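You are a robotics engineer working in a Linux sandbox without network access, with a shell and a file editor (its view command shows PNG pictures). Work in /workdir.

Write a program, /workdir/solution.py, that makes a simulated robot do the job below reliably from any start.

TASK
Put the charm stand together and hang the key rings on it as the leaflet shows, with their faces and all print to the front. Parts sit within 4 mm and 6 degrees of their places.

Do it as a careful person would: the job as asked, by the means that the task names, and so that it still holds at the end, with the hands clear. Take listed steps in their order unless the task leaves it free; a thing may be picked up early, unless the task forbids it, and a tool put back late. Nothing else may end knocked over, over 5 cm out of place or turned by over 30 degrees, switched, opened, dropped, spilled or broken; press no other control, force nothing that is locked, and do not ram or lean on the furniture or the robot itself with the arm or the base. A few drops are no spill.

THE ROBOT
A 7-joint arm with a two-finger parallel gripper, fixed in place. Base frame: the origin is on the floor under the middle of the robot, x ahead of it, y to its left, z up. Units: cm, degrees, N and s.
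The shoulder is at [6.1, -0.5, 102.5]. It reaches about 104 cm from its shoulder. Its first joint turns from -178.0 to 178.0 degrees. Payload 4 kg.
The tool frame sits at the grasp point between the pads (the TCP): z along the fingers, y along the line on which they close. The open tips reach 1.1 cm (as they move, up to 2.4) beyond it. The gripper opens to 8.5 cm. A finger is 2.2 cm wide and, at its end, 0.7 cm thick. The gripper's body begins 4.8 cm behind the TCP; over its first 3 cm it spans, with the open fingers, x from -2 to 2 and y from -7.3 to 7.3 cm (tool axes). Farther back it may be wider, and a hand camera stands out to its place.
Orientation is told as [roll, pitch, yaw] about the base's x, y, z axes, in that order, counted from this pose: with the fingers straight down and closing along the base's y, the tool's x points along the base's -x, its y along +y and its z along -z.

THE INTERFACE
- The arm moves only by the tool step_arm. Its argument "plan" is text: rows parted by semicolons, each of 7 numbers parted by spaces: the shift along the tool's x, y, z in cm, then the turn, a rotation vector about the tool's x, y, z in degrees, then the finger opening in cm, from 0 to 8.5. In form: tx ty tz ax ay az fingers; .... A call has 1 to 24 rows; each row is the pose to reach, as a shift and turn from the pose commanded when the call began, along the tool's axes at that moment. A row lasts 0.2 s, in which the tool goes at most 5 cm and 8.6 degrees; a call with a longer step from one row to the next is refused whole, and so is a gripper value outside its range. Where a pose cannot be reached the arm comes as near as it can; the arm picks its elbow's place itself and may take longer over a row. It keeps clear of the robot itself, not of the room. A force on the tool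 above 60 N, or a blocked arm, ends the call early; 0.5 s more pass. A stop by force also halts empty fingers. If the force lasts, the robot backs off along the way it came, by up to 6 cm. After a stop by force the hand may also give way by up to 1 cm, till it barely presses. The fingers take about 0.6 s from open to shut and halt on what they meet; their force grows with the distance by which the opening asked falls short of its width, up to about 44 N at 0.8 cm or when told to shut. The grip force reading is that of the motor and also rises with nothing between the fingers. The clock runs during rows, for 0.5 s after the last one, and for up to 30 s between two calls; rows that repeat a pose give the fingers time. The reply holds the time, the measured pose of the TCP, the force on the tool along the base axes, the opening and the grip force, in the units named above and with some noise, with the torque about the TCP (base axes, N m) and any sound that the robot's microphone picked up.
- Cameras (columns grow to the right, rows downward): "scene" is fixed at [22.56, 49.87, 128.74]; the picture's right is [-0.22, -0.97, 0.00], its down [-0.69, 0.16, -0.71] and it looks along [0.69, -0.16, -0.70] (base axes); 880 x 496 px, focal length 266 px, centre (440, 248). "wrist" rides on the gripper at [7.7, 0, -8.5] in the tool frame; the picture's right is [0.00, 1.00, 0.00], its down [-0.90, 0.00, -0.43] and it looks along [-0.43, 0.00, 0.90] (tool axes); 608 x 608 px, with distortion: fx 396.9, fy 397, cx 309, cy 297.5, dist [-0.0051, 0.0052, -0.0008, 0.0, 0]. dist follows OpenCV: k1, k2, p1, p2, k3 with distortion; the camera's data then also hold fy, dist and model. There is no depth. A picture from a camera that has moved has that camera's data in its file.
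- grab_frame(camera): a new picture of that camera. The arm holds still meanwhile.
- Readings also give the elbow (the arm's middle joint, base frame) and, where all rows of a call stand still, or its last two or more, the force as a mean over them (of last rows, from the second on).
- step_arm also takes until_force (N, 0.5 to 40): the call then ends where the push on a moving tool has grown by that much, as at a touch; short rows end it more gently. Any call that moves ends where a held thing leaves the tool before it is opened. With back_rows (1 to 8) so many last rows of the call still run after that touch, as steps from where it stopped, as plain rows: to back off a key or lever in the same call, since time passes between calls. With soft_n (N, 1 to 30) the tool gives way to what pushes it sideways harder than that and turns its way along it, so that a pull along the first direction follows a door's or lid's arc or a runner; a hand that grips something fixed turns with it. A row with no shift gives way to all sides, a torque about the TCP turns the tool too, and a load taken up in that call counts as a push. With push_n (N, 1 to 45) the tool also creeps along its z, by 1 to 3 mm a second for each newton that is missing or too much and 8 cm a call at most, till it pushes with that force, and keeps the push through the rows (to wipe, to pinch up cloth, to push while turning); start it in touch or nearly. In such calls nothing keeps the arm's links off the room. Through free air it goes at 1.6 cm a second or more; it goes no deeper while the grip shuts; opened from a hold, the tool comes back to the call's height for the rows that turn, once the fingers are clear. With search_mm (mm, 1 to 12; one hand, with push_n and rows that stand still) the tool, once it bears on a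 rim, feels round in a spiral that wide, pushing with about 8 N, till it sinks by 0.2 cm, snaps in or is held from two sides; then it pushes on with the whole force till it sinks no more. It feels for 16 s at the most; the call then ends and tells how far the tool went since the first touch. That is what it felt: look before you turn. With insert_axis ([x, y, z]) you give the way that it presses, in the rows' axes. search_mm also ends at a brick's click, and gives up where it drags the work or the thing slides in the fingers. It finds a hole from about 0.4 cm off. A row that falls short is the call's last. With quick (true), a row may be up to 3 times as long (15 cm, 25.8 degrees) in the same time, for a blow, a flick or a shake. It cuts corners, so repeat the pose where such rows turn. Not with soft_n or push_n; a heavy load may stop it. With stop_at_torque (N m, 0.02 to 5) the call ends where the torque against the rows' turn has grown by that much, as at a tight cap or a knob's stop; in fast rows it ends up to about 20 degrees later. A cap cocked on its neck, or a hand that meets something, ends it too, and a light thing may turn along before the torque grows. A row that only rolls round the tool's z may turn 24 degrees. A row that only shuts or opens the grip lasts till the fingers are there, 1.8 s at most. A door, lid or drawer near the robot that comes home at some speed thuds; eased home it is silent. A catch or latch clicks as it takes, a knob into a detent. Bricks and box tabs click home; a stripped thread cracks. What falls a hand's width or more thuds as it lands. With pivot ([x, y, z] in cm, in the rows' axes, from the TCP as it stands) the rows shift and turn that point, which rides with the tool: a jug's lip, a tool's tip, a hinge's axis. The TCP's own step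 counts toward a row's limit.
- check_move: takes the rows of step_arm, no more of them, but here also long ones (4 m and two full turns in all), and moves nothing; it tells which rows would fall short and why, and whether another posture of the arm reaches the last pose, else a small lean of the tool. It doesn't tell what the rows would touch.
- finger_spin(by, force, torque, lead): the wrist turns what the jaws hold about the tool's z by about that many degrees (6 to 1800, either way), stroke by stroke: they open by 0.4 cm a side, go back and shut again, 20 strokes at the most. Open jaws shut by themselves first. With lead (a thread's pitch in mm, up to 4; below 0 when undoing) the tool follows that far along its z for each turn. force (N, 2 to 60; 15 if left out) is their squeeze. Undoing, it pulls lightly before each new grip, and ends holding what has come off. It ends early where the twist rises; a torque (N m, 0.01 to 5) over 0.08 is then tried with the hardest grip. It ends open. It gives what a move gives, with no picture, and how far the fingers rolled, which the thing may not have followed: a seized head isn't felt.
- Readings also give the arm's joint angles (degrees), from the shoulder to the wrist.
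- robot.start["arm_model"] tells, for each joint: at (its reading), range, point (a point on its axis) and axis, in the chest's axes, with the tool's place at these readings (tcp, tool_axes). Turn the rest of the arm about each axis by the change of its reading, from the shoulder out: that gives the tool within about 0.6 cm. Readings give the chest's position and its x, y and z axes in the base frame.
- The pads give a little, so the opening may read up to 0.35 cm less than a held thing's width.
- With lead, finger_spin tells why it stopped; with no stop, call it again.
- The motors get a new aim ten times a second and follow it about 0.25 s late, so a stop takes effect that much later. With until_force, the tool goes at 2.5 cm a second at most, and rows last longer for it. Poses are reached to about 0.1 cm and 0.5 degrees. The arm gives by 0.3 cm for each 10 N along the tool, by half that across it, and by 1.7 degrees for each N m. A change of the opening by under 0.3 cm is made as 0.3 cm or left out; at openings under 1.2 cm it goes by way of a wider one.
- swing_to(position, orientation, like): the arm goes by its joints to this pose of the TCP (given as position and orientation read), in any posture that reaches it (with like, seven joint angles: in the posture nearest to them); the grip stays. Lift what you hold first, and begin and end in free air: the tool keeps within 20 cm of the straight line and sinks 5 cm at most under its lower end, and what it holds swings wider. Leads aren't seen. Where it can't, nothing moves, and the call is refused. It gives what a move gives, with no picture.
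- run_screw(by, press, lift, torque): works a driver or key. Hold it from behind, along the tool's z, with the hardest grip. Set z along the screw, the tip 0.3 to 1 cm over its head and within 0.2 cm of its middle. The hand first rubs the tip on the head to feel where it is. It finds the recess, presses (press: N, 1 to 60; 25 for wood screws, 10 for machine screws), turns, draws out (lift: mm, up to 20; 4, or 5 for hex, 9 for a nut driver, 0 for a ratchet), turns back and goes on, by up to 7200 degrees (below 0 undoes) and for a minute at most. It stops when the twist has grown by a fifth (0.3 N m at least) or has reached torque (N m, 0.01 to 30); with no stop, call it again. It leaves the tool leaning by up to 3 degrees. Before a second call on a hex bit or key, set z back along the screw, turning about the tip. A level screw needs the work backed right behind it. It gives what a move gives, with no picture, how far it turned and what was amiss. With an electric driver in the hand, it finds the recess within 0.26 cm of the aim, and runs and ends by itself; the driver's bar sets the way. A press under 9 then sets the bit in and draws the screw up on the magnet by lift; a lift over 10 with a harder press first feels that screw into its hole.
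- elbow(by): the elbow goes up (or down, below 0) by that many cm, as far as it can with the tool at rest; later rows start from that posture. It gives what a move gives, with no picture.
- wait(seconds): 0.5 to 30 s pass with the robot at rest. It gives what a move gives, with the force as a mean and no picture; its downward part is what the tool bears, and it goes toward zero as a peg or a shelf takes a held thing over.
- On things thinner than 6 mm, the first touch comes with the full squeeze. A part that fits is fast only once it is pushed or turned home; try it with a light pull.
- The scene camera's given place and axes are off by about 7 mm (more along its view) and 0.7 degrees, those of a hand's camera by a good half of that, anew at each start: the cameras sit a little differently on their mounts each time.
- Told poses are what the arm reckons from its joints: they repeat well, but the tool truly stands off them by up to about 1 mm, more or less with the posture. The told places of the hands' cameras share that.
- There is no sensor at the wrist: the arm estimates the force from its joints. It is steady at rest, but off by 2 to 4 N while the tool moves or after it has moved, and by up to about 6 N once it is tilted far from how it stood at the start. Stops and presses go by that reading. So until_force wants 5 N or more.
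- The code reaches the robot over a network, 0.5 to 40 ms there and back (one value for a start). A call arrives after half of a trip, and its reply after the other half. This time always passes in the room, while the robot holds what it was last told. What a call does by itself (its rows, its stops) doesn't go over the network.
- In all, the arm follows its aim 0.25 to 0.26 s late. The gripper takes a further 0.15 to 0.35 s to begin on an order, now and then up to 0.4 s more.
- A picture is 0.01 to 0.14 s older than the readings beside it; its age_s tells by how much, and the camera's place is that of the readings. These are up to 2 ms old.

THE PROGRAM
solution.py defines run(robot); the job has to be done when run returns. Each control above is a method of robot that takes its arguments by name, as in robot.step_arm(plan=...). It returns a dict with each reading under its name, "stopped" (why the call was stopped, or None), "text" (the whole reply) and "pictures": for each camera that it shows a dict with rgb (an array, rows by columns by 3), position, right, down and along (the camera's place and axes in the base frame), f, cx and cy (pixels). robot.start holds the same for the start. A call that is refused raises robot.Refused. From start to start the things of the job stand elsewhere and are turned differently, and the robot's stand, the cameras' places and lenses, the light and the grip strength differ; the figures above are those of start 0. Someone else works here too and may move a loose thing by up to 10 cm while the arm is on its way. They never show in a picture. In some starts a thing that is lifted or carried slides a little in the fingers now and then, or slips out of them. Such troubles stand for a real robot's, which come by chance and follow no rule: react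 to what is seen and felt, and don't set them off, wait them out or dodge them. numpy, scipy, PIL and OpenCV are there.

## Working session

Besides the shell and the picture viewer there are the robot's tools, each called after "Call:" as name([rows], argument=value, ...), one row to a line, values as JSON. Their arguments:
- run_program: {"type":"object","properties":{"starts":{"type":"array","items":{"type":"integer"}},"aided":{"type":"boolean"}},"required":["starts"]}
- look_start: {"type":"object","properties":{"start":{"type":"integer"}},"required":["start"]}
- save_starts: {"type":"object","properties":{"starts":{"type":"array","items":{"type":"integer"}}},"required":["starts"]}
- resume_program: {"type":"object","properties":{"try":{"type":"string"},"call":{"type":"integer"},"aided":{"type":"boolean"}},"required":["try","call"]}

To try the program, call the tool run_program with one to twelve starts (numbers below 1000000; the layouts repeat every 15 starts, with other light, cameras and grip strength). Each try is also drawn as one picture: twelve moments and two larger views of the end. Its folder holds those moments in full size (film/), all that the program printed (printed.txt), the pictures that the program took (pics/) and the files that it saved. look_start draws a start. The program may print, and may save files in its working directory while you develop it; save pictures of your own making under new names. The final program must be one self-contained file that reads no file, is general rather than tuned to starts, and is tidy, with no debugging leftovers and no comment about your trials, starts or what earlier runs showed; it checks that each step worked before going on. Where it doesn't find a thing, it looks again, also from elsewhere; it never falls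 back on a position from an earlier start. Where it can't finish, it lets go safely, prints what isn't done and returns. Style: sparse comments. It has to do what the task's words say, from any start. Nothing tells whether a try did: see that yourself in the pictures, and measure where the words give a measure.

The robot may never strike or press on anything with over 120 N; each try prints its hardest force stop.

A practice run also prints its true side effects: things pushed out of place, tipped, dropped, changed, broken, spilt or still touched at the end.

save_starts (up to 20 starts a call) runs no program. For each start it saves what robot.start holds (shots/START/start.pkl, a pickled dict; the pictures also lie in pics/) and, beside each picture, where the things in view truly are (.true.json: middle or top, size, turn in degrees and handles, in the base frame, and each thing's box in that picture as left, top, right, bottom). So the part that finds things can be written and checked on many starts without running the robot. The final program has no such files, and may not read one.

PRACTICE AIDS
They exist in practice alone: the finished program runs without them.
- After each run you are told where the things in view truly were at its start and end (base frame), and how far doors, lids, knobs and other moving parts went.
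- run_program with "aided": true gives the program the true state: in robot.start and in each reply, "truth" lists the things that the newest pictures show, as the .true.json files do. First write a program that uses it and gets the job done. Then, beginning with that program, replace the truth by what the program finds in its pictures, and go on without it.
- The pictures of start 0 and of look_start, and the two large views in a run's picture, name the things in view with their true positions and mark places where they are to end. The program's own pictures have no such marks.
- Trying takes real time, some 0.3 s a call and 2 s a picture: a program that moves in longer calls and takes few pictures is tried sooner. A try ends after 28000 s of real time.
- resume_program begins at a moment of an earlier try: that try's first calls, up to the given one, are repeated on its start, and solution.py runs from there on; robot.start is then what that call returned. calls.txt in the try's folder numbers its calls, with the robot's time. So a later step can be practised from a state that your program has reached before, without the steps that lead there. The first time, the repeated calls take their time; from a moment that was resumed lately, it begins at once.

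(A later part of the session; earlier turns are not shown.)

```bash
cd /workdir && cat dev/src/c_view.py dev/src/d_arm.py
```

```text
# ---------------------------------------------------------------- pictures

DOWNWARD = np.diag([-1.0, 1.0, -1.0])


def tool_frame(reading):
    R = Rotation.from_euler('xyz', reading['orientation'], degrees=True).as_matrix()
    return frame(reading['position'], R @ DOWNWARD)


class View:
    """A picture with its camera. `mount` is the camera's true frame within its told one."""

    def __init__(self, pic, tool, width, mount=None):
        u, _, vt = np.linalg.svd(np.array([pic['right'], pic['down'], pic['along']], float).T)
        self.told = frame(pic['position'], u @ vt)
        self.tool, self.width = tool, width
        self.f = np.array([pic['f'], pic.get('fy', pic['f'])])
        self.centre = np.array([pic['cx'], pic['cy']])
        self.dist = np.asarray(pic.get('dist', np.zeros(5)), float)
        self.rgb = np.ascontiguousarray(pic['rgb'][..., :3])
        self.smooth = cv2.GaussianBlur(self.rgb.astype(np.float32), (0, 0), 0.6)
        self.size = np.array(self.rgb.shape[1::-1])
        self.cast = np.ones(3, np.float32)
        self.remount(np.eye(4) if mount is None else mount)

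    def remount(self, mount):
        self.mount = mount
        self.hand = hand_depth(self)

    def unmasked(self):
        """The picture for looking at what is between the pads, which they don't hide."""
        view = copy.copy(self)
        view.hand = np.full_like(self.hand, 1e4)
        return view

    @property
    def cam(self):
        return self.told @ self.mount

    @property
    def eye(self):
        return self.cam[:3, 3]

    def pixels(self, Q):
        """Pixels of points given in the camera's frame."""
        z = np.maximum(Q[..., 2], 1e-3)
        x, y = np.clip(Q[..., 0] / z, -3, 3), np.clip(Q[..., 1] / z, -3, 3)
        k1, k2, p1, p2, k3 = self.dist[:5]
        r = np.minimum(x * x + y * y, 2.0)
        g = 1 + r * (k1 + r * (k2 + r * k3))
        uv = np.stack([x * g + 2 * p1 * x * y + p2 * (r + 2 * x * x),
                       y * g + p1 * (r + 2 * y * y) + 2 * p2 * x * y], -1)
        return uv * self.f + self.centre + PIXEL_ORIGIN

    def project(self, P):
        return self.pixels(carry(inv(self.cam), P))

    def rays(self, uv):
        uv = np.asarray(uv, float)
        Q = np.concatenate([(uv - self.centre) / self.f, np.ones(uv.shape[:-1] + (1,))], -1)
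        for _ in range(2):
            Q[..., :2] += (uv - self.pixels(Q)) / self.f
        return Q @ self.cam[:3, :3].T

    def on_level(self, uv, z):
        d = self.rays(uv)
        return self.eye + d * (z - self.eye[2]) / np.minimum(d[..., 2:], -1e-3)

    def open_at(self, uv, depth=1e3):
        """Which pixels lie in the picture and, at that depth, are not behind the hand."""
        inside = ((uv > 3) & (uv < self.size - 4)).all(-1)
        ij = np.clip(np.rint(uv), 0, self.size - 1).astype(int)
        return inside & (self.hand[ij[..., 1], ij[..., 0]] > depth)

    def sample(self, uv, image=None):
        image = self.smooth if image is None else image
        grid = uv.reshape(uv.shape[0], -1, 2).astype(np.float32)
        out = cv2.remap(image, grid[..., 0], grid[..., 1], cv2.INTER_LINEAR, borderMode=cv2.BORDER_REPLICATE)
        return out.reshape(uv.shape[:-1] + image.shape[2:])


def in_sight(view, shape, T, others):
    """The visible edge samples: their indices, pixels, directions, spacings in pixels and depths."""
    P = carry(T, shape.P)
    uv = view.project(P)
    along = view.project(P + 0.05 * shape.T @ T[:3, :3].T) - uv
    step = norm(along) / 0.05 * shape.pitch
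    depth = (P - view.eye) @ view.cam[:3, 2]
    ok = (view.open_at(uv, depth) | shape.on_hand) & (step > 0.4) & (depth > 1)
    for U, boxes in [(T, shape.boxes), *others]:
        if len(boxes) and ok.any():
            ok[ok] = ~blocked(view.eye, P[ok], U, boxes)
    t = along[ok] / norm(along[ok])[:, None]
    return np.flatnonzero(ok), uv[ok], t, step[ok], depth[ok]


def sweep(view, shape, T, moves, others=()):
    """How well the shape lies on the picture's edges after each of the moves, from 0 to 1."""
    i, _, t, step, depth = in_sight(view, shape, T, others)
    if not len(i):
        return np.zeros(len(moves))
    n = t[:, ::-1] * (-1, 1)
    uv = view.project(np.einsum('mab,nb->mna', moves[:, :3, :3], carry(T, shape.P[i])) + moves[:, None, :3, 3])
    uv += n * (shape.R[i] * view.f[0] / depth)[:, None]
    a, b = (np.log(view.sample(uv + 2 * side * n) + 20) for side in (-1, 1))
    contrast = np.abs(a - b).max(2) * view.open_at(uv, depth)
    weight = np.minimum(step / 2.5, 1) / np.maximum(np.bincount(shape.edge[i])[shape.edge[i]], 3) ** 0.75
    return (contrast / (contrast + 0.12)) @ weight / weight.sum()


def find_edges(view, shape, T, reach, others=()):
    """Looks across each visible edge sample for the picture's edge.

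    Gives the samples' indices, the pixels found, the normals, and how plainly each was and could be seen."""
    i, uv, t, step, depth = in_sight(view, shape, T, others)
    if not len(i):
        return i, np.zeros((0, 2)), np.zeros((0, 2)), np.zeros(0), np.zeros(0)
    n = t[:, ::-1] * (-1, 1)
    dark = np.sign(((view.project(carry(T, shape.P[i] + 0.05 * shape.D[i])) - uv) * n).sum(1))
    flank = n * (shape.R[i] * view.f[0] / depth)[:, None]
    uv = uv + flank
    s = np.arange(-reach - 2, reach + 2.01, 0.5)
    grid = uv[:, None, None] + s[:, None, None] * n[:, None, None] + np.array([-1.0, 0, 1])[:, None] * t[:, None, None]
    colour = view.sample(grid).mean(2)
    slope = (colour[:, 2:] - colour[:, :-2]) / (40 + colour[:, 1:-1].mean(2, keepdims=True)) * 100
    light = slope.mean(2)
    strength = np.sqrt(light ** 2 + 4 * ((slope - light[..., None]) ** 2).mean(2))
    strength[light * dark[:, None] > 0] = 0
    s = s[2:-2]
    a, b, c = strength[:, :-2], strength[:, 1:-1], strength[:, 2:]
    score = np.where((b >= a) & (b > c) & (b > 2.0), np.sqrt(b) / (1 + (s / (0.6 * reach)) ** 2), 0)
    k, row = score.argmax(1), np.arange(len(i))
    a, b, c = a[row, k], b[row, k], c[row, k]
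    found = uv + n * (s[k] + 0.25 * (a - c) / np.minimum(a - 2 * b + c, -1e-6))[:, None]
    weight = (score[row, k] > 0) * (view.open_at(found, depth) | shape.on_hand) * np.minimum(b / 6, 1)

    # Parallel edges of the shape that nearly coincide in the picture can't be told apart.
    d = uv[:, None] - uv[None]
    across, lengthwise = np.abs((d * n[:, None]).sum(2)), np.abs((d * t[:, None]).sum(2))
    twin = (across < 2.5) & (lengthwise < step[:, None]) & (np.abs(t @ t.T) > 0.9)
    twin &= shape.edge[i][:, None] != shape.edge[i]
    worth = np.minimum(step / 2.5, 1) * np.where(twin.any(1), 0.15, 1.0)
    return i, found - flank, n, weight * worth, worth


class Fit:
    """Fits parameters x so that shapes lie on the edges of pictures.

    `scene(x)` lists (view, shape, the shape's frame, the camera's frame, others that hide it).
    `spread` is how far each parameter is expected to lie from zero."""

    def __init__(self, scene, spread, reaches=(6, 4, 2.5, 2), start=None):
        spread = np.asarray(spread, float)
        self.x = np.zeros(len(spread)) if start is None else np.array(start, float)
        for reach in reaches:
            self.matches = [find_edges(v, s, v.cam @ inv(cam) @ T, reach, others)
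                            for v, s, T, cam, others in scene(self.x)]
            weight = np.concatenate([m[3] for m in self.matches])
            r = self.misses(scene, self.x)
            J = np.stack([(self.misses(scene, self.x + 1e-3 * e) - r) * 1e3 for e in np.eye(len(spread))], 1)
            d = np.zeros(len(spread))
            for soft in np.geomspace(0.8, 0.22, 6) * reach:
                w = weight / (1 + ((r + J @ d) / soft) ** 2) ** 2
                H = J.T @ (J * w[:, None]) + np.diag(1 / spread ** 2)
                d = -np.linalg.solve(H, J.T @ (w * r) + (self.x / spread ** 2))
            self.x = self.x + d
        self.doubt = np.sqrt(np.diag(np.linalg.inv(H)))

        # The share of the visible edges that were found in place; a long edge counts little more than a short one.
        worth, slack = [], []
        for (v, s, T, cam, _), (i, *_, plain) in zip(scene(self.x), self.matches):
            worth.append(plain / np.sqrt(np.maximum(np.bincount(s.edge[i], plain)[s.edge[i]], 3)))
            slack.append(np.clip(0.06 * v.f[0] / norm(carry(T, s.P[i]) - cam[:3, 3]), 1, 2.5))
        worth = np.concatenate(worth)
        worth, miss = worth * (weight > 0) / (worth.sum() + 0.1), np.abs(r + J @ d) / np.concatenate(slack)
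        self.seen, self.share, self.snugness = len(miss), worth @ (miss < 1), worth @ (1 / (1 + 4 * miss ** 2))

    def misses(self, scene, x):
        return np.concatenate([((v.pixels(carry(inv(cam) @ T, s.P[i])) - found) * n).sum(1)
                               for (v, s, T, cam, _), (i, found, n, *_) in zip(scene(x), self.matches)])



# ---------------------------------------------------------------- the arm

SHOULDER = np.array([6.0, 0.0, 102.5])
WRIST_BACK, UPPER_ARM, FOREARM = 31.0, 42.08, 31.43
REACH = (24.8, 72.0)
LENS = frame((7.7, 0, -8.45), np.array([[0, -0.9027, -0.4303], [1, 0, 0], [0, -0.4303, 0.9027]]))


def aim(p, azimuth, tilt):
    """Tool frame at p: fingers leaning by `tilt` from straight down towards `azimuth`, camera uppermost."""
    return frame(p, turn(Z * azimuth) @ turn(Y * (180 - tilt)) @ np.diag([-1.0, -1.0, 1.0]))


def aim_eye(eye, azimuth, tilt):
    T = aim((0, 0, 0), azimuth, tilt)
    return frame(eye - carry(T, LENS[:3, 3])) @ T


def bearing(p):
    return np.degrees(np.arctan2(p[1] - SHOULDER[1], p[0] - SHOULDER[0]))


def reach_margin(T):
    """By how much (cm) the arm, elbow up, can take that tool frame; below 0 if it can't."""
    wrist = T[:3, 3] - WRIST_BACK * T[:3, 2] - SHOULDER
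    d = norm(wrist)
    way = wrist / d
    up = Z - way * way[2]
    a = np.arccos(np.clip((d * d + FOREARM ** 2 - UPPER_ARM ** 2) / (2 * d * FOREARM), -1, 1))
    bend = np.degrees(np.arccos(np.clip((way * np.cos(a) - up / norm(up) * np.sin(a)) @ T[:3, 2], -1, 1)))
    return min(REACH[1] - d, d - REACH[0], (112 - bend) / 3)


def between(A, B, t):
    return A @ nudge(gap(A, B) * t)


class Chain:
    """The arm's joints, to foresee the postures that a path leads to."""

    def __init__(self, start):
        model = start['arm_model']
        chest = frame(start['chest position'], np.array(start['chest axes']).T)
        self.at, self.range = np.array(model['at']), np.array(model['range'])
        self.points, self.axes = carry(chest, model['point']), np.array(model['axis']) @ chest[:3, :3].T
        self.tool = chest @ frame(model['tcp'], np.array(model['tool_axes']).T)

    def pose(self, q):
        G, points, axes = np.eye(4), [], []
        for p, axis, angle in zip(self.points, self.axes, q - self.at):
            points.append(carry(G, p))
            axes.append(G[:3, :3] @ axis)
            R = turn(axis * angle)
            G = G @ frame(p - R @ p, R)
        return G @ self.tool, np.array(points), np.array(axes)

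    def follow(self, q, poses):
        """Joint angles and points at each pose, as the joints move the least."""
        angles, joints = [], []
        for goal in poses:
            T, points, axes = self.pose(q)
            J = np.r_[np.cross(axes, T[:3, 3] - points).T / 100, axes.T]
            error = np.r_[(goal[:3, 3] - T[:3, 3]) / 100, np.radians(turn_of(goal[:3, :3] @ T[:3, :3].T))]
            q = q + np.degrees(J.T @ np.linalg.solve(J @ J.T + 1e-4 * np.eye(6), error))
            angles.append(q)
            joints.append(points)
        return np.array(angles), np.array(joints)

    def postures(self, T):
        """Joint angles for T, with the elbow up or some way to either side and the wrist bent either way."""
        found = []
        for side in (0, 0.6, -0.6, 1, -1, 1.3, -1.3):
            q = np.array([bearing(T[:3, 3]) + 60 * side, 40 * abs(side), 70 * side, 95, -40 * side, 60, 10 * side])
            found.append(self.follow(q, [between(self.pose(q)[0], T, min(t, 1)) for t in np.arange(0.1, 1.4, 0.1)])[0][-1])
        return [wrap(q) for q in found] + [wrap(q * (1, 1, 1, 1, 1, -1, 1) + (0, 0, 0, 0, 180, 0, 180)) for q in found]


class Arm:
    """Moves and pictures. `T` is where the tool truly is by the camera's reckoning, `span` the width of its load."""

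    def __init__(self, robot):
        self.robot, self.chain = robot, Chain(robot.start)
        self.parent, self.root, self.seat = None, self, np.eye(4)
        self.mount, self.lens, self.bias, self.cast = np.eye(4), None, np.eye(4), np.ones(3, np.float32)
        self.note(robot.start)
        self.grip, self.span = min(self.width, 8.5), 0

    def note(self, reading):
        self.told = tool_frame(reading)
        self.aimed = self.told
        self.width = reading['width']
        self.force = np.array(reading['ft_force'], float)
        self.q, self.text = np.array(reading['joint angles'], float), reading['text']
        return reading

    @property
    def T(self):
        return self.told @ self.bias

    @property
    def slipped(self):
        return self.width < self.span - 0.5

    def plan(self, poses):
        return '; '.join(' '.join('%.3f' % v for v in (*gap(self.aimed @ self.bias, T), self.grip)) for T in poses)

    def reaches(self, poses):
        """Whether the arm, from its present posture, can go through these poses."""
        picks = np.unique(np.linspace(0, len(poses) - 1, 24).round().astype(int))
        try:
            return 'fall short' not in self.robot.check_move(plan=self.plan([poses[i] for i in picks]))['text']
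        except self.robot.Refused:
            return False

    def rows(self, poses, free=True, **options):
        """Rows count from the pose last aimed at; in free air that reckoning is drawn towards the readings."""
        reading = self.note(self.robot.step_arm(plan=self.plan(poses), **options))
        if self.slipped:
            raise Trouble('the load slipped out of the fingers')
        aimed = poses[-1] @ inv(self.bias)
        d = gap(aimed, self.told)
        if not (reading['stopped'] or 'push_n' in options or 'out of reach' in self.text):
            resting = free and len(poses) > 2 and np.allclose(poses[-1], poses[-3])
            self.aimed = between(aimed, self.told, resting * (0.3 if norm(d[:3]) < 0.15 and norm(d[3:]) < 0.55 else 0.9))
        return reading

    def trace(self, waypoints, step, angle):
        """Rows along the waypoints, starting and ending gently."""
        points = [self.aimed @ self.bias, *waypoints]
        gaps = [gap(A, B) for A, B in zip(points, points[1:])]
        ends = np.r_[0, np.cumsum([max(norm(d[:3]) / step, norm(d[3:]) / angle, 1e-6) for d in gaps])]
        pace = np.ones(1)
        while pace.sum() < ends[-1]:
            i = np.arange(len(pace) + 1)
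            pace = np.minimum(1.0, 0.4 * (1 + np.minimum(i, i[::-1])))
        out = []
        for s in np.cumsum(pace) / pace.sum() * ends[-1]:
            k = min(np.searchsorted(ends, s, 'right'), len(gaps)) - 1
            out.append(points[k] @ nudge(gaps[k] * (s - ends[k]) / (ends[k + 1] - ends[k])))
        return out

    def move(self, *waypoints, step=4.0, angle=7.0, rest=2, free=True, **options):
        """True if the move ran to its end."""
        poses = self.trace(waypoints, step, angle)
        poses += poses[-1:] * rest
        while poses:
            count = len(poses) if len(poses) <= 22 else min(22, len(poses) - 4)
            part, poses = poses[:count], poses[count:]
            d = gap(self.aimed @ self.bias, part[0])
            if norm(d[:3]) > 4.9 or norm(d[3:]) > 8.5:
                part.insert(0, part[0] @ nudge(gap(part[0], self.aimed @ self.bias) / 2))
            if self.rows(part, free, **options)['stopped'] or span([self.T, part[-1]])[-1] > 5:
                return False
        return True

    def fingers(self, opening):
        self.grip = opening
        self.rows([self.aimed @ self.bias] * 3, free=False)

    def repose(self, T, kind):
        """Swings to T in that kind of posture, if need be by way of a pose in which the wrist is straight."""
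        azimuth = np.clip(bearing(T[:3, 3]), 0, 35)
        straight = aim(SHOULDER * (1, 1, 0) + 64 * heading(azimuth) + 123 * Z, azimuth, 66)
        last = T, self.chain.postures(T)[kind]
        detour = [(straight, self.q), (straight, self.chain.postures(straight)[kind]), last]
        return self.swing(*last) or all(self.swing(*leg) for leg in detour)

    def swing(self, T, posture):
        """False if the arm finds no way there."""
        orientation = Rotation.from_matrix(T[:3, :3] @ DOWNWARD).as_euler('xyz', degrees=True).tolist()
        try:
            self.note(self.robot.swing_to(position=T[:3, 3].tolist(), orientation=orientation, like=posture.tolist()))
        except self.robot.Refused:
            return False
        return True

    def picture(self):
        view = View(self.robot.grab_frame(camera='wrist')['pictures']['wrist'], self.told, self.width, self.mount)
        view.cast = self.cast
        if self.lens is not None:
            view.tool = view.cam @ inv(self.lens)
            view.remount(self.mount)
            self.bias = inv(self.told) @ view.tool
        return view
```

```bash
cd /workdir && cat dev/src/e_world.py dev/src/e2_ways.py
```

```text
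# ---------------------------------------------------------------- the table and what is on it

def misfit(shape, A, B):
    """Shift of the shape's middle and its turn from frame A to frame B."""
    d = gap(A @ frame(shape.middle), B @ frame(shape.middle))
    return d * (1, 1, 1, 1, 1, shape is not DISH)


class Thing:
    """A shape whose frame is kept relative to what carries it; `place` is where on the base it has been set.

    A part that is `lost` may lie as in one of the `hints`; `missed` lists the grasps that have failed on it."""

    def __init__(self, name, shape, local=None, parent=None, colour=None):
        self.name, self.shape, self.local, self.parent, self.colour = name, shape, local, parent, colour
        self.place, self.lost, self.fallen, self.tint = None, False, False, None
        self.hints, self.missed = [], []

    @property
    def hung(self):
        return self.shape in (CAT, BEAR) and self.place is not None

    @property
    def T(self):
        return self.local if self.parent is None else self.parent.T @ self.local

    @property
    def root(self):
        return self if self.parent is None else self.parent.root

    @property
    def known(self):
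        return self.root.T is not None and not (self.lost and self.hints)

    @property
    def seat(self):
        """Its frame within its root's."""
        return np.eye(4) if self.parent is None else self.parent.seat @ self.local

    def seated(self, slack=0.4):
        d = misfit(self.shape, self.place, self.local)
        return max(norm(d[:2]), d[2], norm(d[3:]) / 13) < slack

    def put(self, T, parent=None):
        self.parent, self.local = parent, T if parent is None else inv(parent.T) @ T


class World:
    def __init__(self):
        self.things = []

    def add(self, *args, **options):
        self.things.append(Thing(*args, **options))
        return self.things[-1]

    def family(self, root):
        return [t for t in self.things if t.root is root]

    def whole(self, root):
        """The shape of a thing with all that it carries and that can't swing."""
        return group([(t.shape, t.seat) for t in self.family(root) if not t.hung])

    def solids(self, without=()):
        return [(t.T, t.shape.boxes) for t in self.things if t not in without and t.known]


def distances(solids, P, r):
    """How far spheres are from the solids and the table, up to 4 cm."""
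    least = np.minimum(P[..., 2] - r - TABLE, 4.0)
    for T, boxes in solids:
        lo, hi = (boxes[:, 0] - boxes[:, 1]).min(0), (boxes[:, 0] + boxes[:, 1]).max(0)
        near = norm(P - carry(T, (lo + hi) / 2)) - r - norm(hi - lo) / 2 < least
        if near.any():
            least[near] = np.minimum(least[near], box_distance(P[near], T, boxes) - (r + 0 * least)[near])
    return least


def clearance(solids, balls, poses):
    """For each pose, the least distance of the spheres, given in the tool's frame."""
    return distances(solids, np.array([carry(T, balls[:, :3]) for T in poses]), balls[:, 3]).min(1)


def path_poses(waypoints, step=1.0):
    poses = [waypoints[0]]
    for A, B in zip(waypoints, waypoints[1:]):
        d = gap(A, B)
        count = int(np.ceil((norm(d[:3]) + 0.25 * norm(d[3:])) / step + 1e-6))
        poses += [A @ nudge(d * (i + 1) / count) for i in range(count)]
    return poses


def raised(T, z):
    """T lifted to that height, and drawn in if the arm's reach asks for it."""
    T = shift(z=max(0, z - T[2, 3])) @ T
    for _ in range(30):
        wrist = T[:3, 3] - WRIST_BACK * T[:3, 2] - SHOULDER
        if norm(wrist) < REACH[1]:
            break
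        T = frame(-heading(bearing(wrist + SHOULDER))) @ T
    return T


def span(poses):
    """The way gone at each pose, a degree counting as a quarter of a centimetre."""
    steps = [gap(A, B) for A, B in zip(poses, poses[1:])]
    return np.cumsum([0] + [norm(d[:3]) + 0.25 * norm(d[3:]) for d in steps])


def route(solids, balls, start, goal, margin=2.5):
    """Waypoints from start to goal that keep clear and within reach."""
    options = [[goal]]
    for out, back in itertools.product((0, 7), repeat=2):
        first, last = start @ shift(z=-out), goal @ shift(z=-back)
        for z in np.arange(min(first[2, 3], last[2, 3]), 124, 4):
            A, B = raised(first, z), raised(last, z)
            middle = between(A, B, 0.5)
            outward = heading(bearing(middle[:3, 3]))
            options += [[first, A, frame(outward * d) @ middle, B, last, goal] for d in (0, -7, 7, -14)]
    ends = 0.8 * clearance(solids, balls, [start, goal]) - 0.05
    reach = min(0, reach_margin(start), reach_margin(goal)) - 0.3
    best = -np.inf, None
    for waypoints in sorted(options, key=lambda option: span([start, *option])[-1]):
        if min(map(reach_margin, path_poses([start, *waypoints], 6))) < reach:
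            continue
        poses = path_poses([start, *waypoints], 2)
        gone = span(poses)
        need = np.minimum(margin, np.minimum(ends[0] + 0.15 * gone, ends[1] + 0.15 * (gone[-1] - gone)))
        room = clearance(solids, balls, poses)
        if (room - need).min() >= 0:
            return waypoints
        if room.min() > min(0.5, *ends) - 0.3:
            best = max(best, (np.minimum(room - need, 0).min(), waypoints), key=lambda b: b[0])
    if best[1] is None:
        raise Trouble('there is no clear way for the arm')
    return best[1]


# ---------------------------------------------------------------- ways to take and set a part

STANDOFF = 7.0
LOOSE = 1.5
FORK = 1.3
RING_PUSH = aim((0, -0.09, RING_Z + 0.7), 90, 60) @ shift(x=-1.05, z=-tip_reach(FORK))


def pinch(point, azimuth, tilt, width, inset):
    """Tool frame whose pads, at that opening, meet `point` at `inset` behind their tips."""
    return aim(point, azimuth, tilt) @ shift(z=inset - tip_reach(width))


def low_pinch(floor, azimuth, tilt, width, inset):
    """A pinch on the z axis whose lowest corner is at `floor`."""
    height = floor + inset * np.cos(np.radians(tilt)) + 0.95 * abs(np.sin(np.radians(tilt)))
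    return pinch(Z * height, azimuth, tilt, width, inset)


class Way:
    """A grasp, in the part's frame, and the part's frames on its way in, within that of the site where it is set.

    The hand comes from `standoff` and closes at `take`, which is askew to the grasp where room or reach is short.
    Where the part catches, it is rocked by the `sways`."""

    def __init__(self, grasp, width, play, path, cost, sways=(), take=None, standoff=None):
        self.grasp, self.width, self.opening, self.path, self.cost = grasp, width, width + play, path, cost
        self.sways, self.release = sways, width + (0.9 if len(sways) else 0.35)
        self.doubt = 1.15 if sways is BOARD_SWAYS else 0.35
        self.take = grasp if take is None else take
        self.standoff = self.take @ shift(z=-STANDOFF) if standoff is None else standoff

    def along(self, path, sways=(), cost=0):
        return Way(self.grasp, self.width, self.opening - self.width, path, self.cost + cost, sways, self.take)

    def taking(self, start):
        standoff, take = start @ self.standoff, start @ self.take
        return [standoff, between(standoff, take, 0.5), take, shift(z=3.5) @ take]

    def setting(self, site):
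        placed = [site @ T @ self.grasp for T in self.path]
        return placed + [placed[-1] @ shift(z=-STANDOFF)]

    def room_to_take(self, shape, start, solids):
        """The least of the room and the reach that are left; below 0 if the hand can't do it."""
        taking = self.taking(start)
        reach = min(map(reach_margin, taking))
        if reach < 0:
            return reach - 0.3
        wide, own = hand_balls(self.opening), box_distance(carry(self.grasp, BODY_BALLS[:, :3]), np.eye(4), shape.boxes)
        if (own - BODY_BALLS[:, 3]).min() < 0.3:
            return -1.0
        return min(1.5, reach, clearance(solids, wide[PAD_BALLS:], taking).min(),
                   clearance(solids, wide[:PAD_BALLS], taking).min() * 8 + 1)

    def room_to_set(self, site, solids):
        setting = self.setting(site)
        reach = min(map(reach_margin, setting))
        if reach < 0:
            return reach - 0.3
        return min(1.5, reach, clearance(solids, hand_balls(self.width + 0.4)[PAD_BALLS:], setting).min())

    def room_to_open(self, site, solids):
        return clearance(solids, hand_balls(self.opening)[:PAD_BALLS], self.setting(site)[-2:]).min() * 8 + 1

    def merit(self, room):
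        return room if room < 0 else room / (1 + self.cost)


def figure_eight(along, across, rounds):
    """Rockings of growing width."""
    phase = np.linspace(0, 2 * np.pi, 23)[:, None]
    return [width * (np.sin(phase) * along + np.sin(2 * phase) * across) for width in 0.17 * np.arange(1, rounds + 1)]


PANEL_SWAYS = figure_eight((1, 0, 0, 0, 0, 0), (0, 0.3, 0, 0, 0, 0), 2)
BOARD_SWAYS = figure_eight((1, 0, 0, 0, 0, 0), (0, 0, 0, 0, 0, 4), 6)
SMALL_SWAYS = figure_eight((0, 1, 0, 0, 0, 0), (0.7, 0, 0, 0, 0, 0), 3)


def from_above(grasp, seat, depth):
    hover = shift(z=depth + LOOSE) @ seat
    return [hover @ frame(-4 * grasp[:3, 2]), hover, shift(z=depth + 0.3) @ seat, seat]


def heel_first(grasp, seat):
    """The tab's far corner dips into the slot and slides to its end; then the panel comes upright."""
    steps = [(-0.4, TAB + 0.3, 6), (-0.4, TAB - 0.45, 6), (0.12, TAB - 0.45, 6), (0.06, TAB - 0.55, 0)]
    tipped = [seat @ frame((0, 3.5 + y, z), turn(X * -tip)) @ shift(y=-3.5) for y, z, tip in steps]
    return from_above(grasp, seat, TAB)[:2] + tipped + [seat]


def onto_peg(seat, lean):
    """The ring passes the peg's head on its axis, and then sinks onto it; it leans about where it will bear."""
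    steps = [(-5.5, 0.2, HANG + 1.0), (-2.4, 0.2, HANG), (-0.45, 0.15, HANG), (-0.45, 0.05, 0.05)]
    bearing_z = RING_Z + RING_R
    return [seat @ frame((x, y, bearing_z + z), turn(X * lean)) @ shift(z=-bearing_z) for y, x, z in steps]


def edge_on(tilt):
    """A cost for grasps in which the camera sees little of a flat part's faces."""
    return max(0, 1 - abs(tilt - 37) / 19)


def ways(shape, seat):
    """Ways for a part that stands upright."""
    if shape is PANEL:
        for (tilt, height), askew in itertools.product(((50, 7.5), (60, 8.5), (40, 10.5)), range(-8, 9, 2)):
            grasp, cost = pinch((0, -3.0, height), 90, tilt, 2 * HALF, 1.3), abs(tilt - 50) / 40 + askew ** 2
            yield Way(grasp, 2 * HALF, 2.0, heel_first(grasp, seat), cost, PANEL_SWAYS, grasp @ frame(R=turn(X * askew)))
    elif shape in (RAIL, HEADER):
        floors = (1.35, 1.8) if shape is RAIL else (HEADER_TOP - 3.0, HEADER_TOP - 2.1)
        for azimuth, tilt, floor in itertools.product((0, 180), (10, 18, 26, 34, 42, 50), floors):
            grasp, cost = low_pinch(floor, azimuth, tilt, 2 * HALF, 1.0), abs(tilt - 28) / 40 + 3 * (floor > floors[0])
            yield Way(grasp, 2 * HALF, 1.2, from_above(grasp, seat, LAP), cost, BOARD_SWAYS)
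    elif shape is TAG:
        for tilt in (56, 50, 22, 40):
            grasp = low_pinch(2.1, 90, tilt, 5.0, 1.0)
            yield Way(grasp, 5.0, 1.4, from_above(grasp, seat, TAG_DEPTH), edge_on(tilt), SMALL_SWAYS)
    elif shape is DISH:
        for tilt, azimuth, spin in itertools.product((25, 35, 45, 55, 65), range(-75, 91, 15), range(30, 121, 15)):
            grasp = low_pinch(RECESS_DEPTH + 0.3, azimuth, tilt, 2 * DISH_R, 0.7)
            path = from_above(grasp, seat @ frame(R=turn(Z * (spin - azimuth))), RECESS_DEPTH)
            cost = abs(tilt - 33) / 40 + abs(spin - 80) / 100 + abs(azimuth - 10) / 300
            yield Way(grasp, 2 * DISH_R, 1.6, path, cost, SMALL_SWAYS)
    else:
        for tilt, hanging in itertools.product((56, 50, 45, 28, 24, 20, 17, 14, 11, 8), (42, 36, 30)):
            width, floor = (3.77, 1.3) if shape is CAT else (4.03, 1.4)
            grasp, lean = shift(y=-0.25) @ low_pinch(floor, 90, tilt, width, 0.6), max(0, hanging - tilt)
            yield Way(grasp, width, 1.0, onto_peg(seat, lean), lean / 30 + edge_on(tilt), standoff=shift(z=6) @ grasp)


# ---------------------------------------------------------------- ways for a part that has fallen

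def axes_of(y, z):
    return np.c_[np.cross(y, z), y, z]


def pinch_sites(shape):
    """Where the finger tips may go: the deepest point, the line of closing, the side they come from, and the width."""
    for side in (-1, 1):
        if shape is PANEL:
            yield from [((-side * HALF, 2.2, z), Y, side * X, 6.0) for z in (15.0, 18.0)]
        elif shape in (RAIL, HEADER):
            top = 2 * shape.middle[2]
            for x in (0, -5, 5, -9.5, 9.5) + (-2, 2) * (shape is HEADER):
                yield (x, -side * HALF, top / 2), Z, side * Y, top
                yield (x, 0, top / 2 + side * (top / 2 - 1.8)), Y, side * Z, 2 * HALF
            yield from [((side * 11.3, 0, z), Y, side * X, 2 * HALF) for z in ((1.6,) if shape is RAIL else (1.2, 3.9, 6.6))]
        elif shape is DISH:
            yield from [(Z * (0.8 if side > 0 else DISH_TOP), heading(a), side * Z, 2 * DISH_R) for a in range(0, 180, 30)]
        elif shape is TAG:
            yield (0, -side * 0.15, 2.7), X, side * Y, 5.0
        else:
            yield (0, -side * 0.39, 1.7), X, side * Y, 3.82


def holds(shape):
    """Ways to take a part that lies anyhow. A board taken by its faces may roll as the fingers close."""
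    for point, closing, side, width in pinch_sites(shape):
        site = frame(point, axes_of(closing, side))
        lever = abs(point[0]) if shape in (RAIL, HEADER) else 0.3 * point[2] if shape is PANEL else 0
        rolls = (0, -13, 13, -26, 26) if shape is RAIL and side[2] else (0,)
        for azimuth, lean, roll in itertools.product((0, 180), (-45, -30, -15, 0, 15, 25, 35, 45, 55), rolls):
            grasp = low_pinch(0.08, azimuth, lean, width, 0.7)
            take = site @ frame(0.9 * Z, turn(X * roll)) @ shift(z=-0.9) @ grasp
            play, cost = min(1.2 + abs(roll) / 40, 8.5 - width), abs(lean) / 60 + lever / 4 + (roll / 15) ** 2
            yield Way(site @ grasp, width, play, [], cost, take=take)


def ways_from_fallen(shape, seat):
    """Ways that take a part as it lies, straight to its seat."""
    for hold in holds(shape):
        grasp = hold.grasp
        from_front = grasp[1, 2] > 0 and grasp[2, 2] < 0 and grasp[2, 0] < 0
        if shape is PANEL and grasp[2, 2] <= 0:
            yield hold.along(heel_first(grasp, seat), PANEL_SWAYS)
        elif shape in (RAIL, HEADER) and hold.width < 1 and grasp[2, 2] < -0.5 and abs(grasp[0, 3]) < 7:
            yield hold.along(from_above(grasp, seat, LAP), BOARD_SWAYS, 1)
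        elif shape is TAG and from_front:
            yield hold.along(from_above(grasp, seat, TAG_DEPTH), SMALL_SWAYS)
        elif shape in (CAT, BEAR) and from_front:
            yield hold.along(onto_peg(seat, 0), cost=abs(grasp[1, 2] - 0.8))


def rests(shape):
    """Frames in which a part is let go so that it comes to lie better, and how it then lies; the best come first.

    Panels go on the base, rails and the header on top of the panels, small parts on the panels' holder."""
    if shape is PANEL:
        yield [(frame((9.5, 0, BASE_TOP + HALF), axes_of(side * Y, -X)),) * 2 for side in (-1, 1)]
    elif shape in (RAIL, HEADER):
        y, z = (1.0, 0.0) if shape is RAIL else (1.7, RAIL_TOP - LAP)
        middle = (-1.0, SLOT_Y + y, BASE_TOP - TAB + PANEL_TOP + HALF + z)
        for back, top in ((Z, -Y), (-Z, -Y), (-Z, Y), (Z, Y)):
            yield [(frame(middle, axes_of(back, top)) @ shift(z=-shape.middle[2]),) * 2]
    else:
        def tipped(spin, tilt, yaw):
            T = frame(R=turn(Z * yaw)) @ frame(2.5 * Y * (shape is not DISH), turn(X * tilt) @ turn(Z * spin))
            return shift(z=PANEL_BLOCK_TOP - carry(T, shape.outline)[:, 2].min()) @ T

        if shape is DISH:
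            yield [(tipped(spin, 0, 0),) * 2 for spin in range(0, 360, 30)]
            yield [(tipped(spin, -50, 0), tipped(spin, 0, 0)) for spin in range(0, 360, 30)]
        else:
            for spin, tilt in ((180, 90), (180, 60), (180, 35), (180, 22), (0, 90)):
                yield [(tipped(spin, tilt, yaw), tipped(spin, 90, yaw)) for yaw in (0, -30, 30)]
```

```bash
cd /workdir && sed -n 1,330p dev/src/f_job.py
```

```text
# ---------------------------------------------------------------- the job

LOOKOUTS = [(55, 42, 124, 35), (30, 36, 122, 25), (30, 60, 126, 42), (8, 62, 126, 42), (0, 45, 122, 32)]
DETOURS = [(0, 0, 0, 0), (9, -5, 4, 3), (-9, 4, -3, -4)]
SLIPS = steps_grid(x=(-0.1, 0, 0.1), z=np.arange(-4, 0.6, 0.1), b=np.arange(-10, 10.1))
TWISTS = steps_grid(y=np.arange(-0.9, 1.0, 0.1), b=(-2.5, 0, 2.5), c=np.arange(-30, 31, 3))
MISFITS = steps_grid(x=np.arange(-0.6, 0.7, 0.2), y=np.arange(-0.6, 0.7, 0.2), z=np.arange(0, 1.7, 0.2), b=(-4, -2, 0, 2, 4))
SCANT, BRUSH = 0.03, -0.29
CHARM_COLOURS = ('orange', 'yellow', 'green', 'blue')


def lookout(azimuth, radius, height, tilt):
    return aim_eye(SHOULDER * (1, 1, 0) + heading(azimuth) * radius + Z * height, azimuth, tilt)


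class Job:
    def __init__(self, robot):
        self.arm, self.world = Arm(robot), World()
        add = self.world.add
        self.base = add('base', BASE)
        self.panel_block, self.board_block = add('panel holder', PANEL_BLOCK), add('rail holder', BOARD_BLOCK)
        self.tag_block, self.rack = add('tag holder', TAG_BLOCK), add('key ring holder', RACK)
        self.panels = [add('side panel', PANEL, T, self.panel_block) for T in PANEL_SEATS]
        self.boards = [add(name, shape, T, self.board_block) for name, shape, T in
                       zip(('rail', 'rail', 'header'), (RAIL, RAIL, HEADER), BOARD_SEATS)]
        self.tag = add('price tag', TAG, TAG_SEAT, self.tag_block)
        self.dishes = [add(colour + ' dish', DISH, colour=colour) for colour in ('pink', 'green')]
        self.charms = [add('key ring', CAT, shift(x, y, 0.4), self.rack) for x, y in RACK_SLOTS]
        self.leaflet = add('leaflet', LEAFLET)
        self.pots = [add('pot', POT, colour=colour) for colour in ('red', 'teal')]
        self.scenery = [self.leaflet, *self.pots]
        self.sites = [self.base, self.panel_block, self.board_block, self.tag_block, self.rack]
        self.parts = [*self.panels, *self.boards, *self.dishes, self.tag, *self.charms]
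        self.load, self.way, self.held, self.home, self.laying = None, None, None, None, False

    # ---- seeing

    def find(self, root, plan):
        shape, rest, yaws, where = self.world.whole(root), flat(0, 0, 0), range(0, 360, 3), 1.0
        if root is self.leaflet:
            rest, yaws, where = LEAFLET_REST, range(-120, 0, 2), norm(plan.grid - SHOULDER[:2]) > 72
        elif root.colour:
            tint = plan.mean(TABLE + root.shape.P[0, 2], lambda v, uv: v.sample(uv, tinted(v, root.colour, 0.3)))
            P = np.dstack([plan.grid, np.full(tint.shape, TABLE + 2)])
            others = self.world.solids([root])
            yaws, where = [0], (cv2.blur(tint, (11, 11)) > 0.4) & (distances(others, P, 0) > 1)
        guesses = plan.guesses(shape, rest, yaws, 6, where)
        if root in (self.rack, self.tag_block):
            guesses = [T for T in both_ways(guesses) if T[:3, 1] @ (T[:3, 3] - SHOULDER) > 0]
        if root is self.leaflet:
            guesses = [T @ shift(x) for T in guesses for x in (-3, 0, 3)]
        return best_fit(plan.views, shape, guesses, 0.5)

    def sort_charms(self, views):
        """Two key rings of each colour, told by the order of their hues."""
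        hues = []
        for charm in self.charms:
            P = carry(charm.T, list(itertools.product((-1.4, -1.1, -0.8, 0.8, 1.1, 1.4), (-0.2, 0, 0.2), (2, 2.4, 2.8))))
            colours = np.concatenate([v.sample(uv)[v.open_at(uv)] for v, uv in [(v, v.project(P)) for v in views]])
            hue, strength, _ = cv2.cvtColor(colours[None] / 255, cv2.COLOR_RGB2HSV)[0].T
            hues.append(np.median((hue[strength >= np.median(strength)] + 30) % 360))
        for rank, i in enumerate(np.argsort(hues)):
            self.charms[i].colour = CHARM_COLOURS[rank // 2]
            self.charms[i].name = self.charms[i].colour + ' key ring'
            self.charms[i].shape = BEAR if self.charms[i].colour in ('yellow', 'blue') else CAT
        print('hues', np.round(hues), [c.colour for c in self.charms])

    def overview(self, attempt):
        """Pictures of the whole table, from other places at each attempt."""
        arm, views = self.arm, []
        if self.load is None:
            arm.grip = 8.5
        self.rise()
        arm.repose(self.perch(), 0)
        for spot in np.add(LOOKOUTS, DETOURS[attempt]) + np.multiply((0, 8, 8, 0), self.load is not None):
            self.travel(raised(lookout(*spot), 0))
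            views.append(arm.picture())
        return views

    def close_views(self, middle, distance):
        """Pictures from three sides that show the most of what lies round `middle`."""
        solids, options, chosen = self.world.solids(), [], []
        around = middle + steps_grid(x=(-5, 0, 5), y=(-5, 0, 5), z=[1])[:, :3]
        for side, tilt, d in itertools.product(range(-45, 46, 15), (20, 35, 50, 65, 80), (distance, distance - 5)):
            back = -aim(middle, bearing(middle) + side, tilt)[:3, :3] @ LENS[:3, :3] @ (0, -0.2, 0.98)
            T = aim_eye(middle + d * back, bearing(middle) + side, tilt)
            if reach_margin(T) > 1 and clearance(solids, hand_balls(8.5), [T])[0] > 3:
                hidden = np.any([blocked(middle + d * back, around, *solid) for solid in solids], 0).mean()
                options.append((hidden + abs(side) / 500 + tilt / 300 + (d < distance) / 20, back, T))
        for _ in range(min(3, len(options))):
            chosen.append(min(options, key=lambda o: o[0] - min([0.5] + [norm(o[1] - c[1]) for c in chosen])))
        self.arm.grip, views = 8.5, []
        for _, _, T in sorted(chosen, key=lambda c: bearing(c[2][:3, 3])):
            self.travel(T)
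            views.append(self.arm.picture())
        return views

    def survey(self):
        arm = self.arm
        arm.move(raised(arm.T, 116))
        for attempt in range(len(DETOURS)):
            views = self.overview(attempt)
            if arm.lens is None:
                arm.mount, arm.lens = calibrate(views)
            if arm.lens is not None:
                self.take_stock(views, [t for t in self.world.things if t.parent is None])
                if all(t.known for t in self.sites + self.parts):
                    self.sort_charms(views)
                    for part in self.parts:
                        part.tint = np.median([tint_of(v, part.shape, part.T, self.world.solids([part])) for v in views], 0)
                    return arm.picture()
        raise Trouble('these were not found: ' + ', '.join(t.name for t in self.sites + self.dishes if not t.known))

    def take_stock(self, views, roots):
        plan = Plan(views)
        for root in roots:
            T = self.find(root, plan)
            if T is not None:
                root.local, root.lost = T, False
            print('found', root.name, None if T is None else (T[:3, 3].round(2), round(yaw_of(T), 1)))

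    def seek(self):
        """Finds the things that aren't where they were; a holder that isn't found has lost its parts."""
        for attempt in range(len(DETOURS)):
            lost = [site for site in self.sites if site.lost]
            if lost:
                self.take_stock(self.overview(attempt), lost)
        if self.base.lost:
            raise Trouble('the base is not found')
        for part in self.parts:
            if part.parent in self.sites and part.parent.lost:
                self.lose(part)
        for site in self.sites:
            site.lost = False
        for part in self.parts:
            if part.lost and self.load is None:
                self.locate(part)

    def whereabouts(self, part):
        """Places to look for a part: where it was last, under that, and wherever else its colour shows."""
        likeliest, last = (carry(T, part.shape.middle) for T in (part.hints[0], part.T))
        if likeliest[2] > TABLE + 8:
            yield likeliest
        yield np.r_[last[:2], TABLE + 1]
        plan, radius = Plan(self.overview(0)), part.shape.radius
        like = plan.mean(TABLE + 1, lambda v, uv: v.sample(uv, likeness(v, part.tint, radius / 2)))
        like = cv2.blur(like, (int(radius / plan.cell),) * 2) * (np.abs(norm(plan.grid - SHOULDER[:2]) - 66) < 28)
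        for thing in self.parts:
            if thing.known:
                like *= box_distance(np.dstack([plan.grid, 0 * like + thing.T[2, 3]]), thing.T, thing.shape.boxes) > 2
        for _, xy in plan.peaks(like, 4, 14):
            yield np.r_[xy, TABLE + 1]

    def locate(self, part):
        shape, world = part.shape, self.world
        for middle in self.whereabouts(part):
            views = self.close_views(middle, 24 + shape.radius)
            if not views:
                continue
            for site in self.sites:
                if norm((site.T[:3, 3] - middle)[:2]) < 22 and len(world.whole(site).P):
                    T, fit = settle(views, world.whole(site), site.T, others=world.solids(world.family(site)))
                    site.local = T if fit.share > 0.5 else site.local
            T = find_fallen(views, shape, part.tint, middle, [t for t in world.things if t.known], part.hints)
            if T is not None:
                part.local = T @ frame(R=turn(Z * -yaw_of(T) * T[2, 2] * (shape is DISH)))
                print('located', part.name, carry(T, shape.middle).round(1), 'axes up', T[2, :3].round(2))
                part.lost, part.fallen, part.hints = False, True, []
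                return
        part.lost, part.local = False, None
        raise Trouble('the %s is not found' % part.name)

    def lose(self, part, *hints):
        part.put(part.T)
        part.place, part.lost, part.hints = None, True, [*hints, part.T]

    def look(self, root):
        """Updates where a thing stands, with all that it carries."""
        view = self.arm.picture()
        others = self.world.solids([t for t in self.world.family(root) if not t.hung])
        axes = frame(carry(root.T, root.shape.middle * (root in self.parts)))
        if root.fallen:
            T, fit = settle([view], root.shape, root.T, (0.05, 0.05, 0.03, 0.1, 0.1, 0.2), (4, 2.5, 2.5), others, axes)
        else:
            T, fit = hunt([view], self.world.whole(root), root.T, (0.7, 0.7, 0.1, 0.1, 0.1, 2), NUDGES, others, axes, 0.58)
        print('look', root.name, gap(root.T, T).round(2), round(fit.share, 2), fit.seen)
        if fit.share < (0.3 if span([root.T, T])[-1] < 0.7 else 0.5):
            root.lost = True
            if root in self.parts:
                self.lose(root)
            raise Trouble('the %s is not where it was' % root.name)
        root.local = T
        return view

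    def examine(self, part, views):
        """Updates how a part sits on what carries it; False if it isn't seen there."""
        if part.hung:
            part.local = part.place @ shift(y=-0.3)
            axes, spread, steps = part.T @ shift(z=RING_Z + RING_R), (0.08, 0.4, 0.02, 0.4, 2, 8), TWISTS
        else:
            axes, spread, steps = part.T @ frame(part.shape.middle), (0.3, 0.3, 0.3, 2, 2, 2), MISFITS
        T, fit = hunt(views, part.shape, part.T, spread, steps, self.world.solids([part]), axes, 0.78)
        print('seen', part.name, (gap(part.T, T) if part.place is None else misfit(part.shape, self.base.T @ part.place, T)).round(2), round(fit.share, 2), fit.seen)
        if fit.share > 0.55 and part.place is not None:
            part.put(T, self.base)
            if part.seated() and not part.hung:
                part.local = part.place
        return fit.share > 0.55

    def look_at_load(self, view):
        """Finds how the load sits in the fingers: it can slide and turn between the pads, mostly downwards."""
        part = self.load
        pads = view.tool @ shift(z=tip_reach(view.width) - 1)
        across = np.cross(pads[:3, 1], Z - 0.01 * pads[:3, 2])
        across /= norm(across)
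        axes = frame(pads[:3, 3], np.c_[across, pads[:3, 1], np.cross(across, pads[:3, 1])])
        if part in self.boards:
            T, fit = settle([view], part.shape, view.tool @ self.held, (0.08, 0.03, 0.15, 0.2, 0.4, 0.2), axes=axes)
        else:
            slips = SLIPS if part in self.panels else SLIPS[SLIPS[:, 2] > -1.7]
            T, fit = hunt([view.unmasked()], part.shape, view.tool @ self.held, (0.08, 0.03, 0.4, 0.2, 1.5, 0.2), slips, (), axes)
        d = gap(axes, T @ inv(view.tool @ self.held) @ axes)
        print('load', d.round(2), round(fit.share, 2), fit.seen, round(self.arm.width, 2))
        if fit.share < 0.55:
            print('! load unseen')
            return
        part.local = inv(view.tool) @ T
        if norm(d[:3]) > 0.3 or abs(d[4]) > 2.5:
            print('SLID')
            self.held = part.local

    # ---- planning

    def steps(self):
        """The leaflet's steps: the parts that may be used, and the place."""
        steps = [(self.panels, place) for place in PANEL_PLACES[::-1]]
        steps += list(zip((self.boards[1::-1], self.boards[1::-1], self.boards[2:]), BOARD_PLACES))
        steps += [([dish], DISH_PLACES[dish.colour]) for dish in self.dishes] + [([self.tag], TAG_PLACE)]
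        return steps + [([c for c in self.charms if c.colour == colour], place) for colour, place in CHARM_PLACES]

    def standing(self, parts):
        """Those that still wait where they stood; of the rails, only the one that is to go first."""
        return [p for p in parts if p.parent is not self.base and not p.fallen][:1 if parts[0].shape is RAIL else 2]

    def best_way(self, parts, place):
        """The merit, the part and the way; the merit is below 0 if the hand can't do it."""
        best = -np.inf, None, None
        for part in parts:
            solids, options = self.world.solids([part]), list(ways(part.shape, place))
            if part.fallen:
                options += ways_from_fallen(part.shape, place)
            for way in sorted(options, key=lambda way: way.cost):
                if best[0] < way.merit(1.5):
                    room = way.room_to_take(part.shape, part.T, solids) - 2 * self.has_failed(part, way)
                    if best[0] < way.merit(room):
                        room = min(room, way.room_to_set(self.base.T, solids))
                        best = max(best, (way.merit(room), part, way), key=lambda option: option[0])
        return best

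    @staticmethod
    def has_failed(part, way):
        return sum(np.allclose(way.take, take) for take in part.missed) > (part.parent is not None)

    def best_rest(self, part, site):
        """The merit, a way to lay a part down better on that site, and how it will lie there."""
        solids, shape = self.world.solids([part]), part.shape
        takes = [(way, way.room_to_take(shape, part.T, solids)) for way in holds(shape) if not self.has_failed(part, way)]
        best = -np.inf, None, None
        for choice in rests(shape):
            if best[0] > SCANT or any(span([site.T @ lying, part.T])[-1] < 8 for _, lying in choice):
                break
            for (loose, lying), (hold, room) in itertools.product(choice, takes):
                if hold.merit(room) > max(best[0], BRUSH):
                    way = hold.along(from_above(hold.grasp, loose, 1))
                    merit = way.merit(min(room, way.room_to_set(site.T, solids), way.room_to_open(site.T, solids)))
                    best = max(best, (merit, way, lying), key=lambda option: option[0])
        return best

    def prospects(self, base):
        """The merit of each step if the base stood there."""
        saved = [(t, t.parent, t.local) for t in self.world.things]
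        self.base.local, merits = base, []
        for parts, place in self.steps():
            value, part, way = self.best_way(self.standing(parts), place)
            part.parent, part.local = self.base, place
            merits.append(value)
        for thing, parent, local in saved:
            thing.parent, thing.local = parent, local
        return np.array(merits)

    # ---- moving

    def route(self, start, goal, load=None, grasp=None):
        balls = hand_balls(max(self.arm.width, self.arm.grip))
        if load is not None:
            P = carry(load.local if grasp is None else inv(grasp), load.shape.outline)
            balls = np.r_[balls, np.c_[P, 0 * P[:, 0]]]
        return route(self.world.solids([load]), balls, start, goal)

    def ease(self, q, waypoints):
        """1 if the arm can follow the waypoints from that posture well off its limits and the things; less if not."""
        chain = self.arm.chain
        poses = path_poses(waypoints, 3)
        angles, joints = (a[len(poses) > 3:] for a in chain.follow(q, poses))
        limits = np.minimum(angles - chain.range[:, 0], chain.range[:, 1] - angles)[:, [0, 1, 2, 4, 5, 6]].min()
        forearm = np.array([joints[:, 3] * t + joints[:, 5] * (1 - t) for t in np.linspace(0, 1, 8)])
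        room = distances(self.world.solids(), forearm, 5.5).min()
        return min(1, limits / 15, room / 3, (joints[:, 3, 2].min() - 95) / 12)

    def perch(self):
        return lookout(bearing(self.arm.T[:3, 3]), 54, 126 + 8 * (self.load is not None), 36)

    def rise(self):
        """Takes the hand up above everything, by the way that is easiest on the joints."""
        arm, perch = self.arm, self.perch()
        if arm.T[2, 3] < perch[2, 3] - 2:
            goals = [raised(between(arm.T, perch, t), perch[2, 3] - 1) for t in (0.7, 0.4, 0.1)]
            routes = [[arm.T, *self.route(arm.T, T, self.load)] for T in [perch, *goals] if reach_margin(T) > 0]
            best = max(routes, key=lambda way: min(0.5, self.ease(arm.q, way)) + 9 * arm.reaches(path_poses(way, 3)))
            arm.move(*best[1:], rest=3)
        if arm.T[2, 3] < perch[2, 3] - 8:
            raise Trouble('the arm was stopped on its way up')

    def limber(self, waypoints, enough=1.0):
        """Changes the arm's posture, high above the table, if the waypoints ahead ask for it."""
        arm, perch, options = self.arm, self.perch(), []

        def ahead(T):
```

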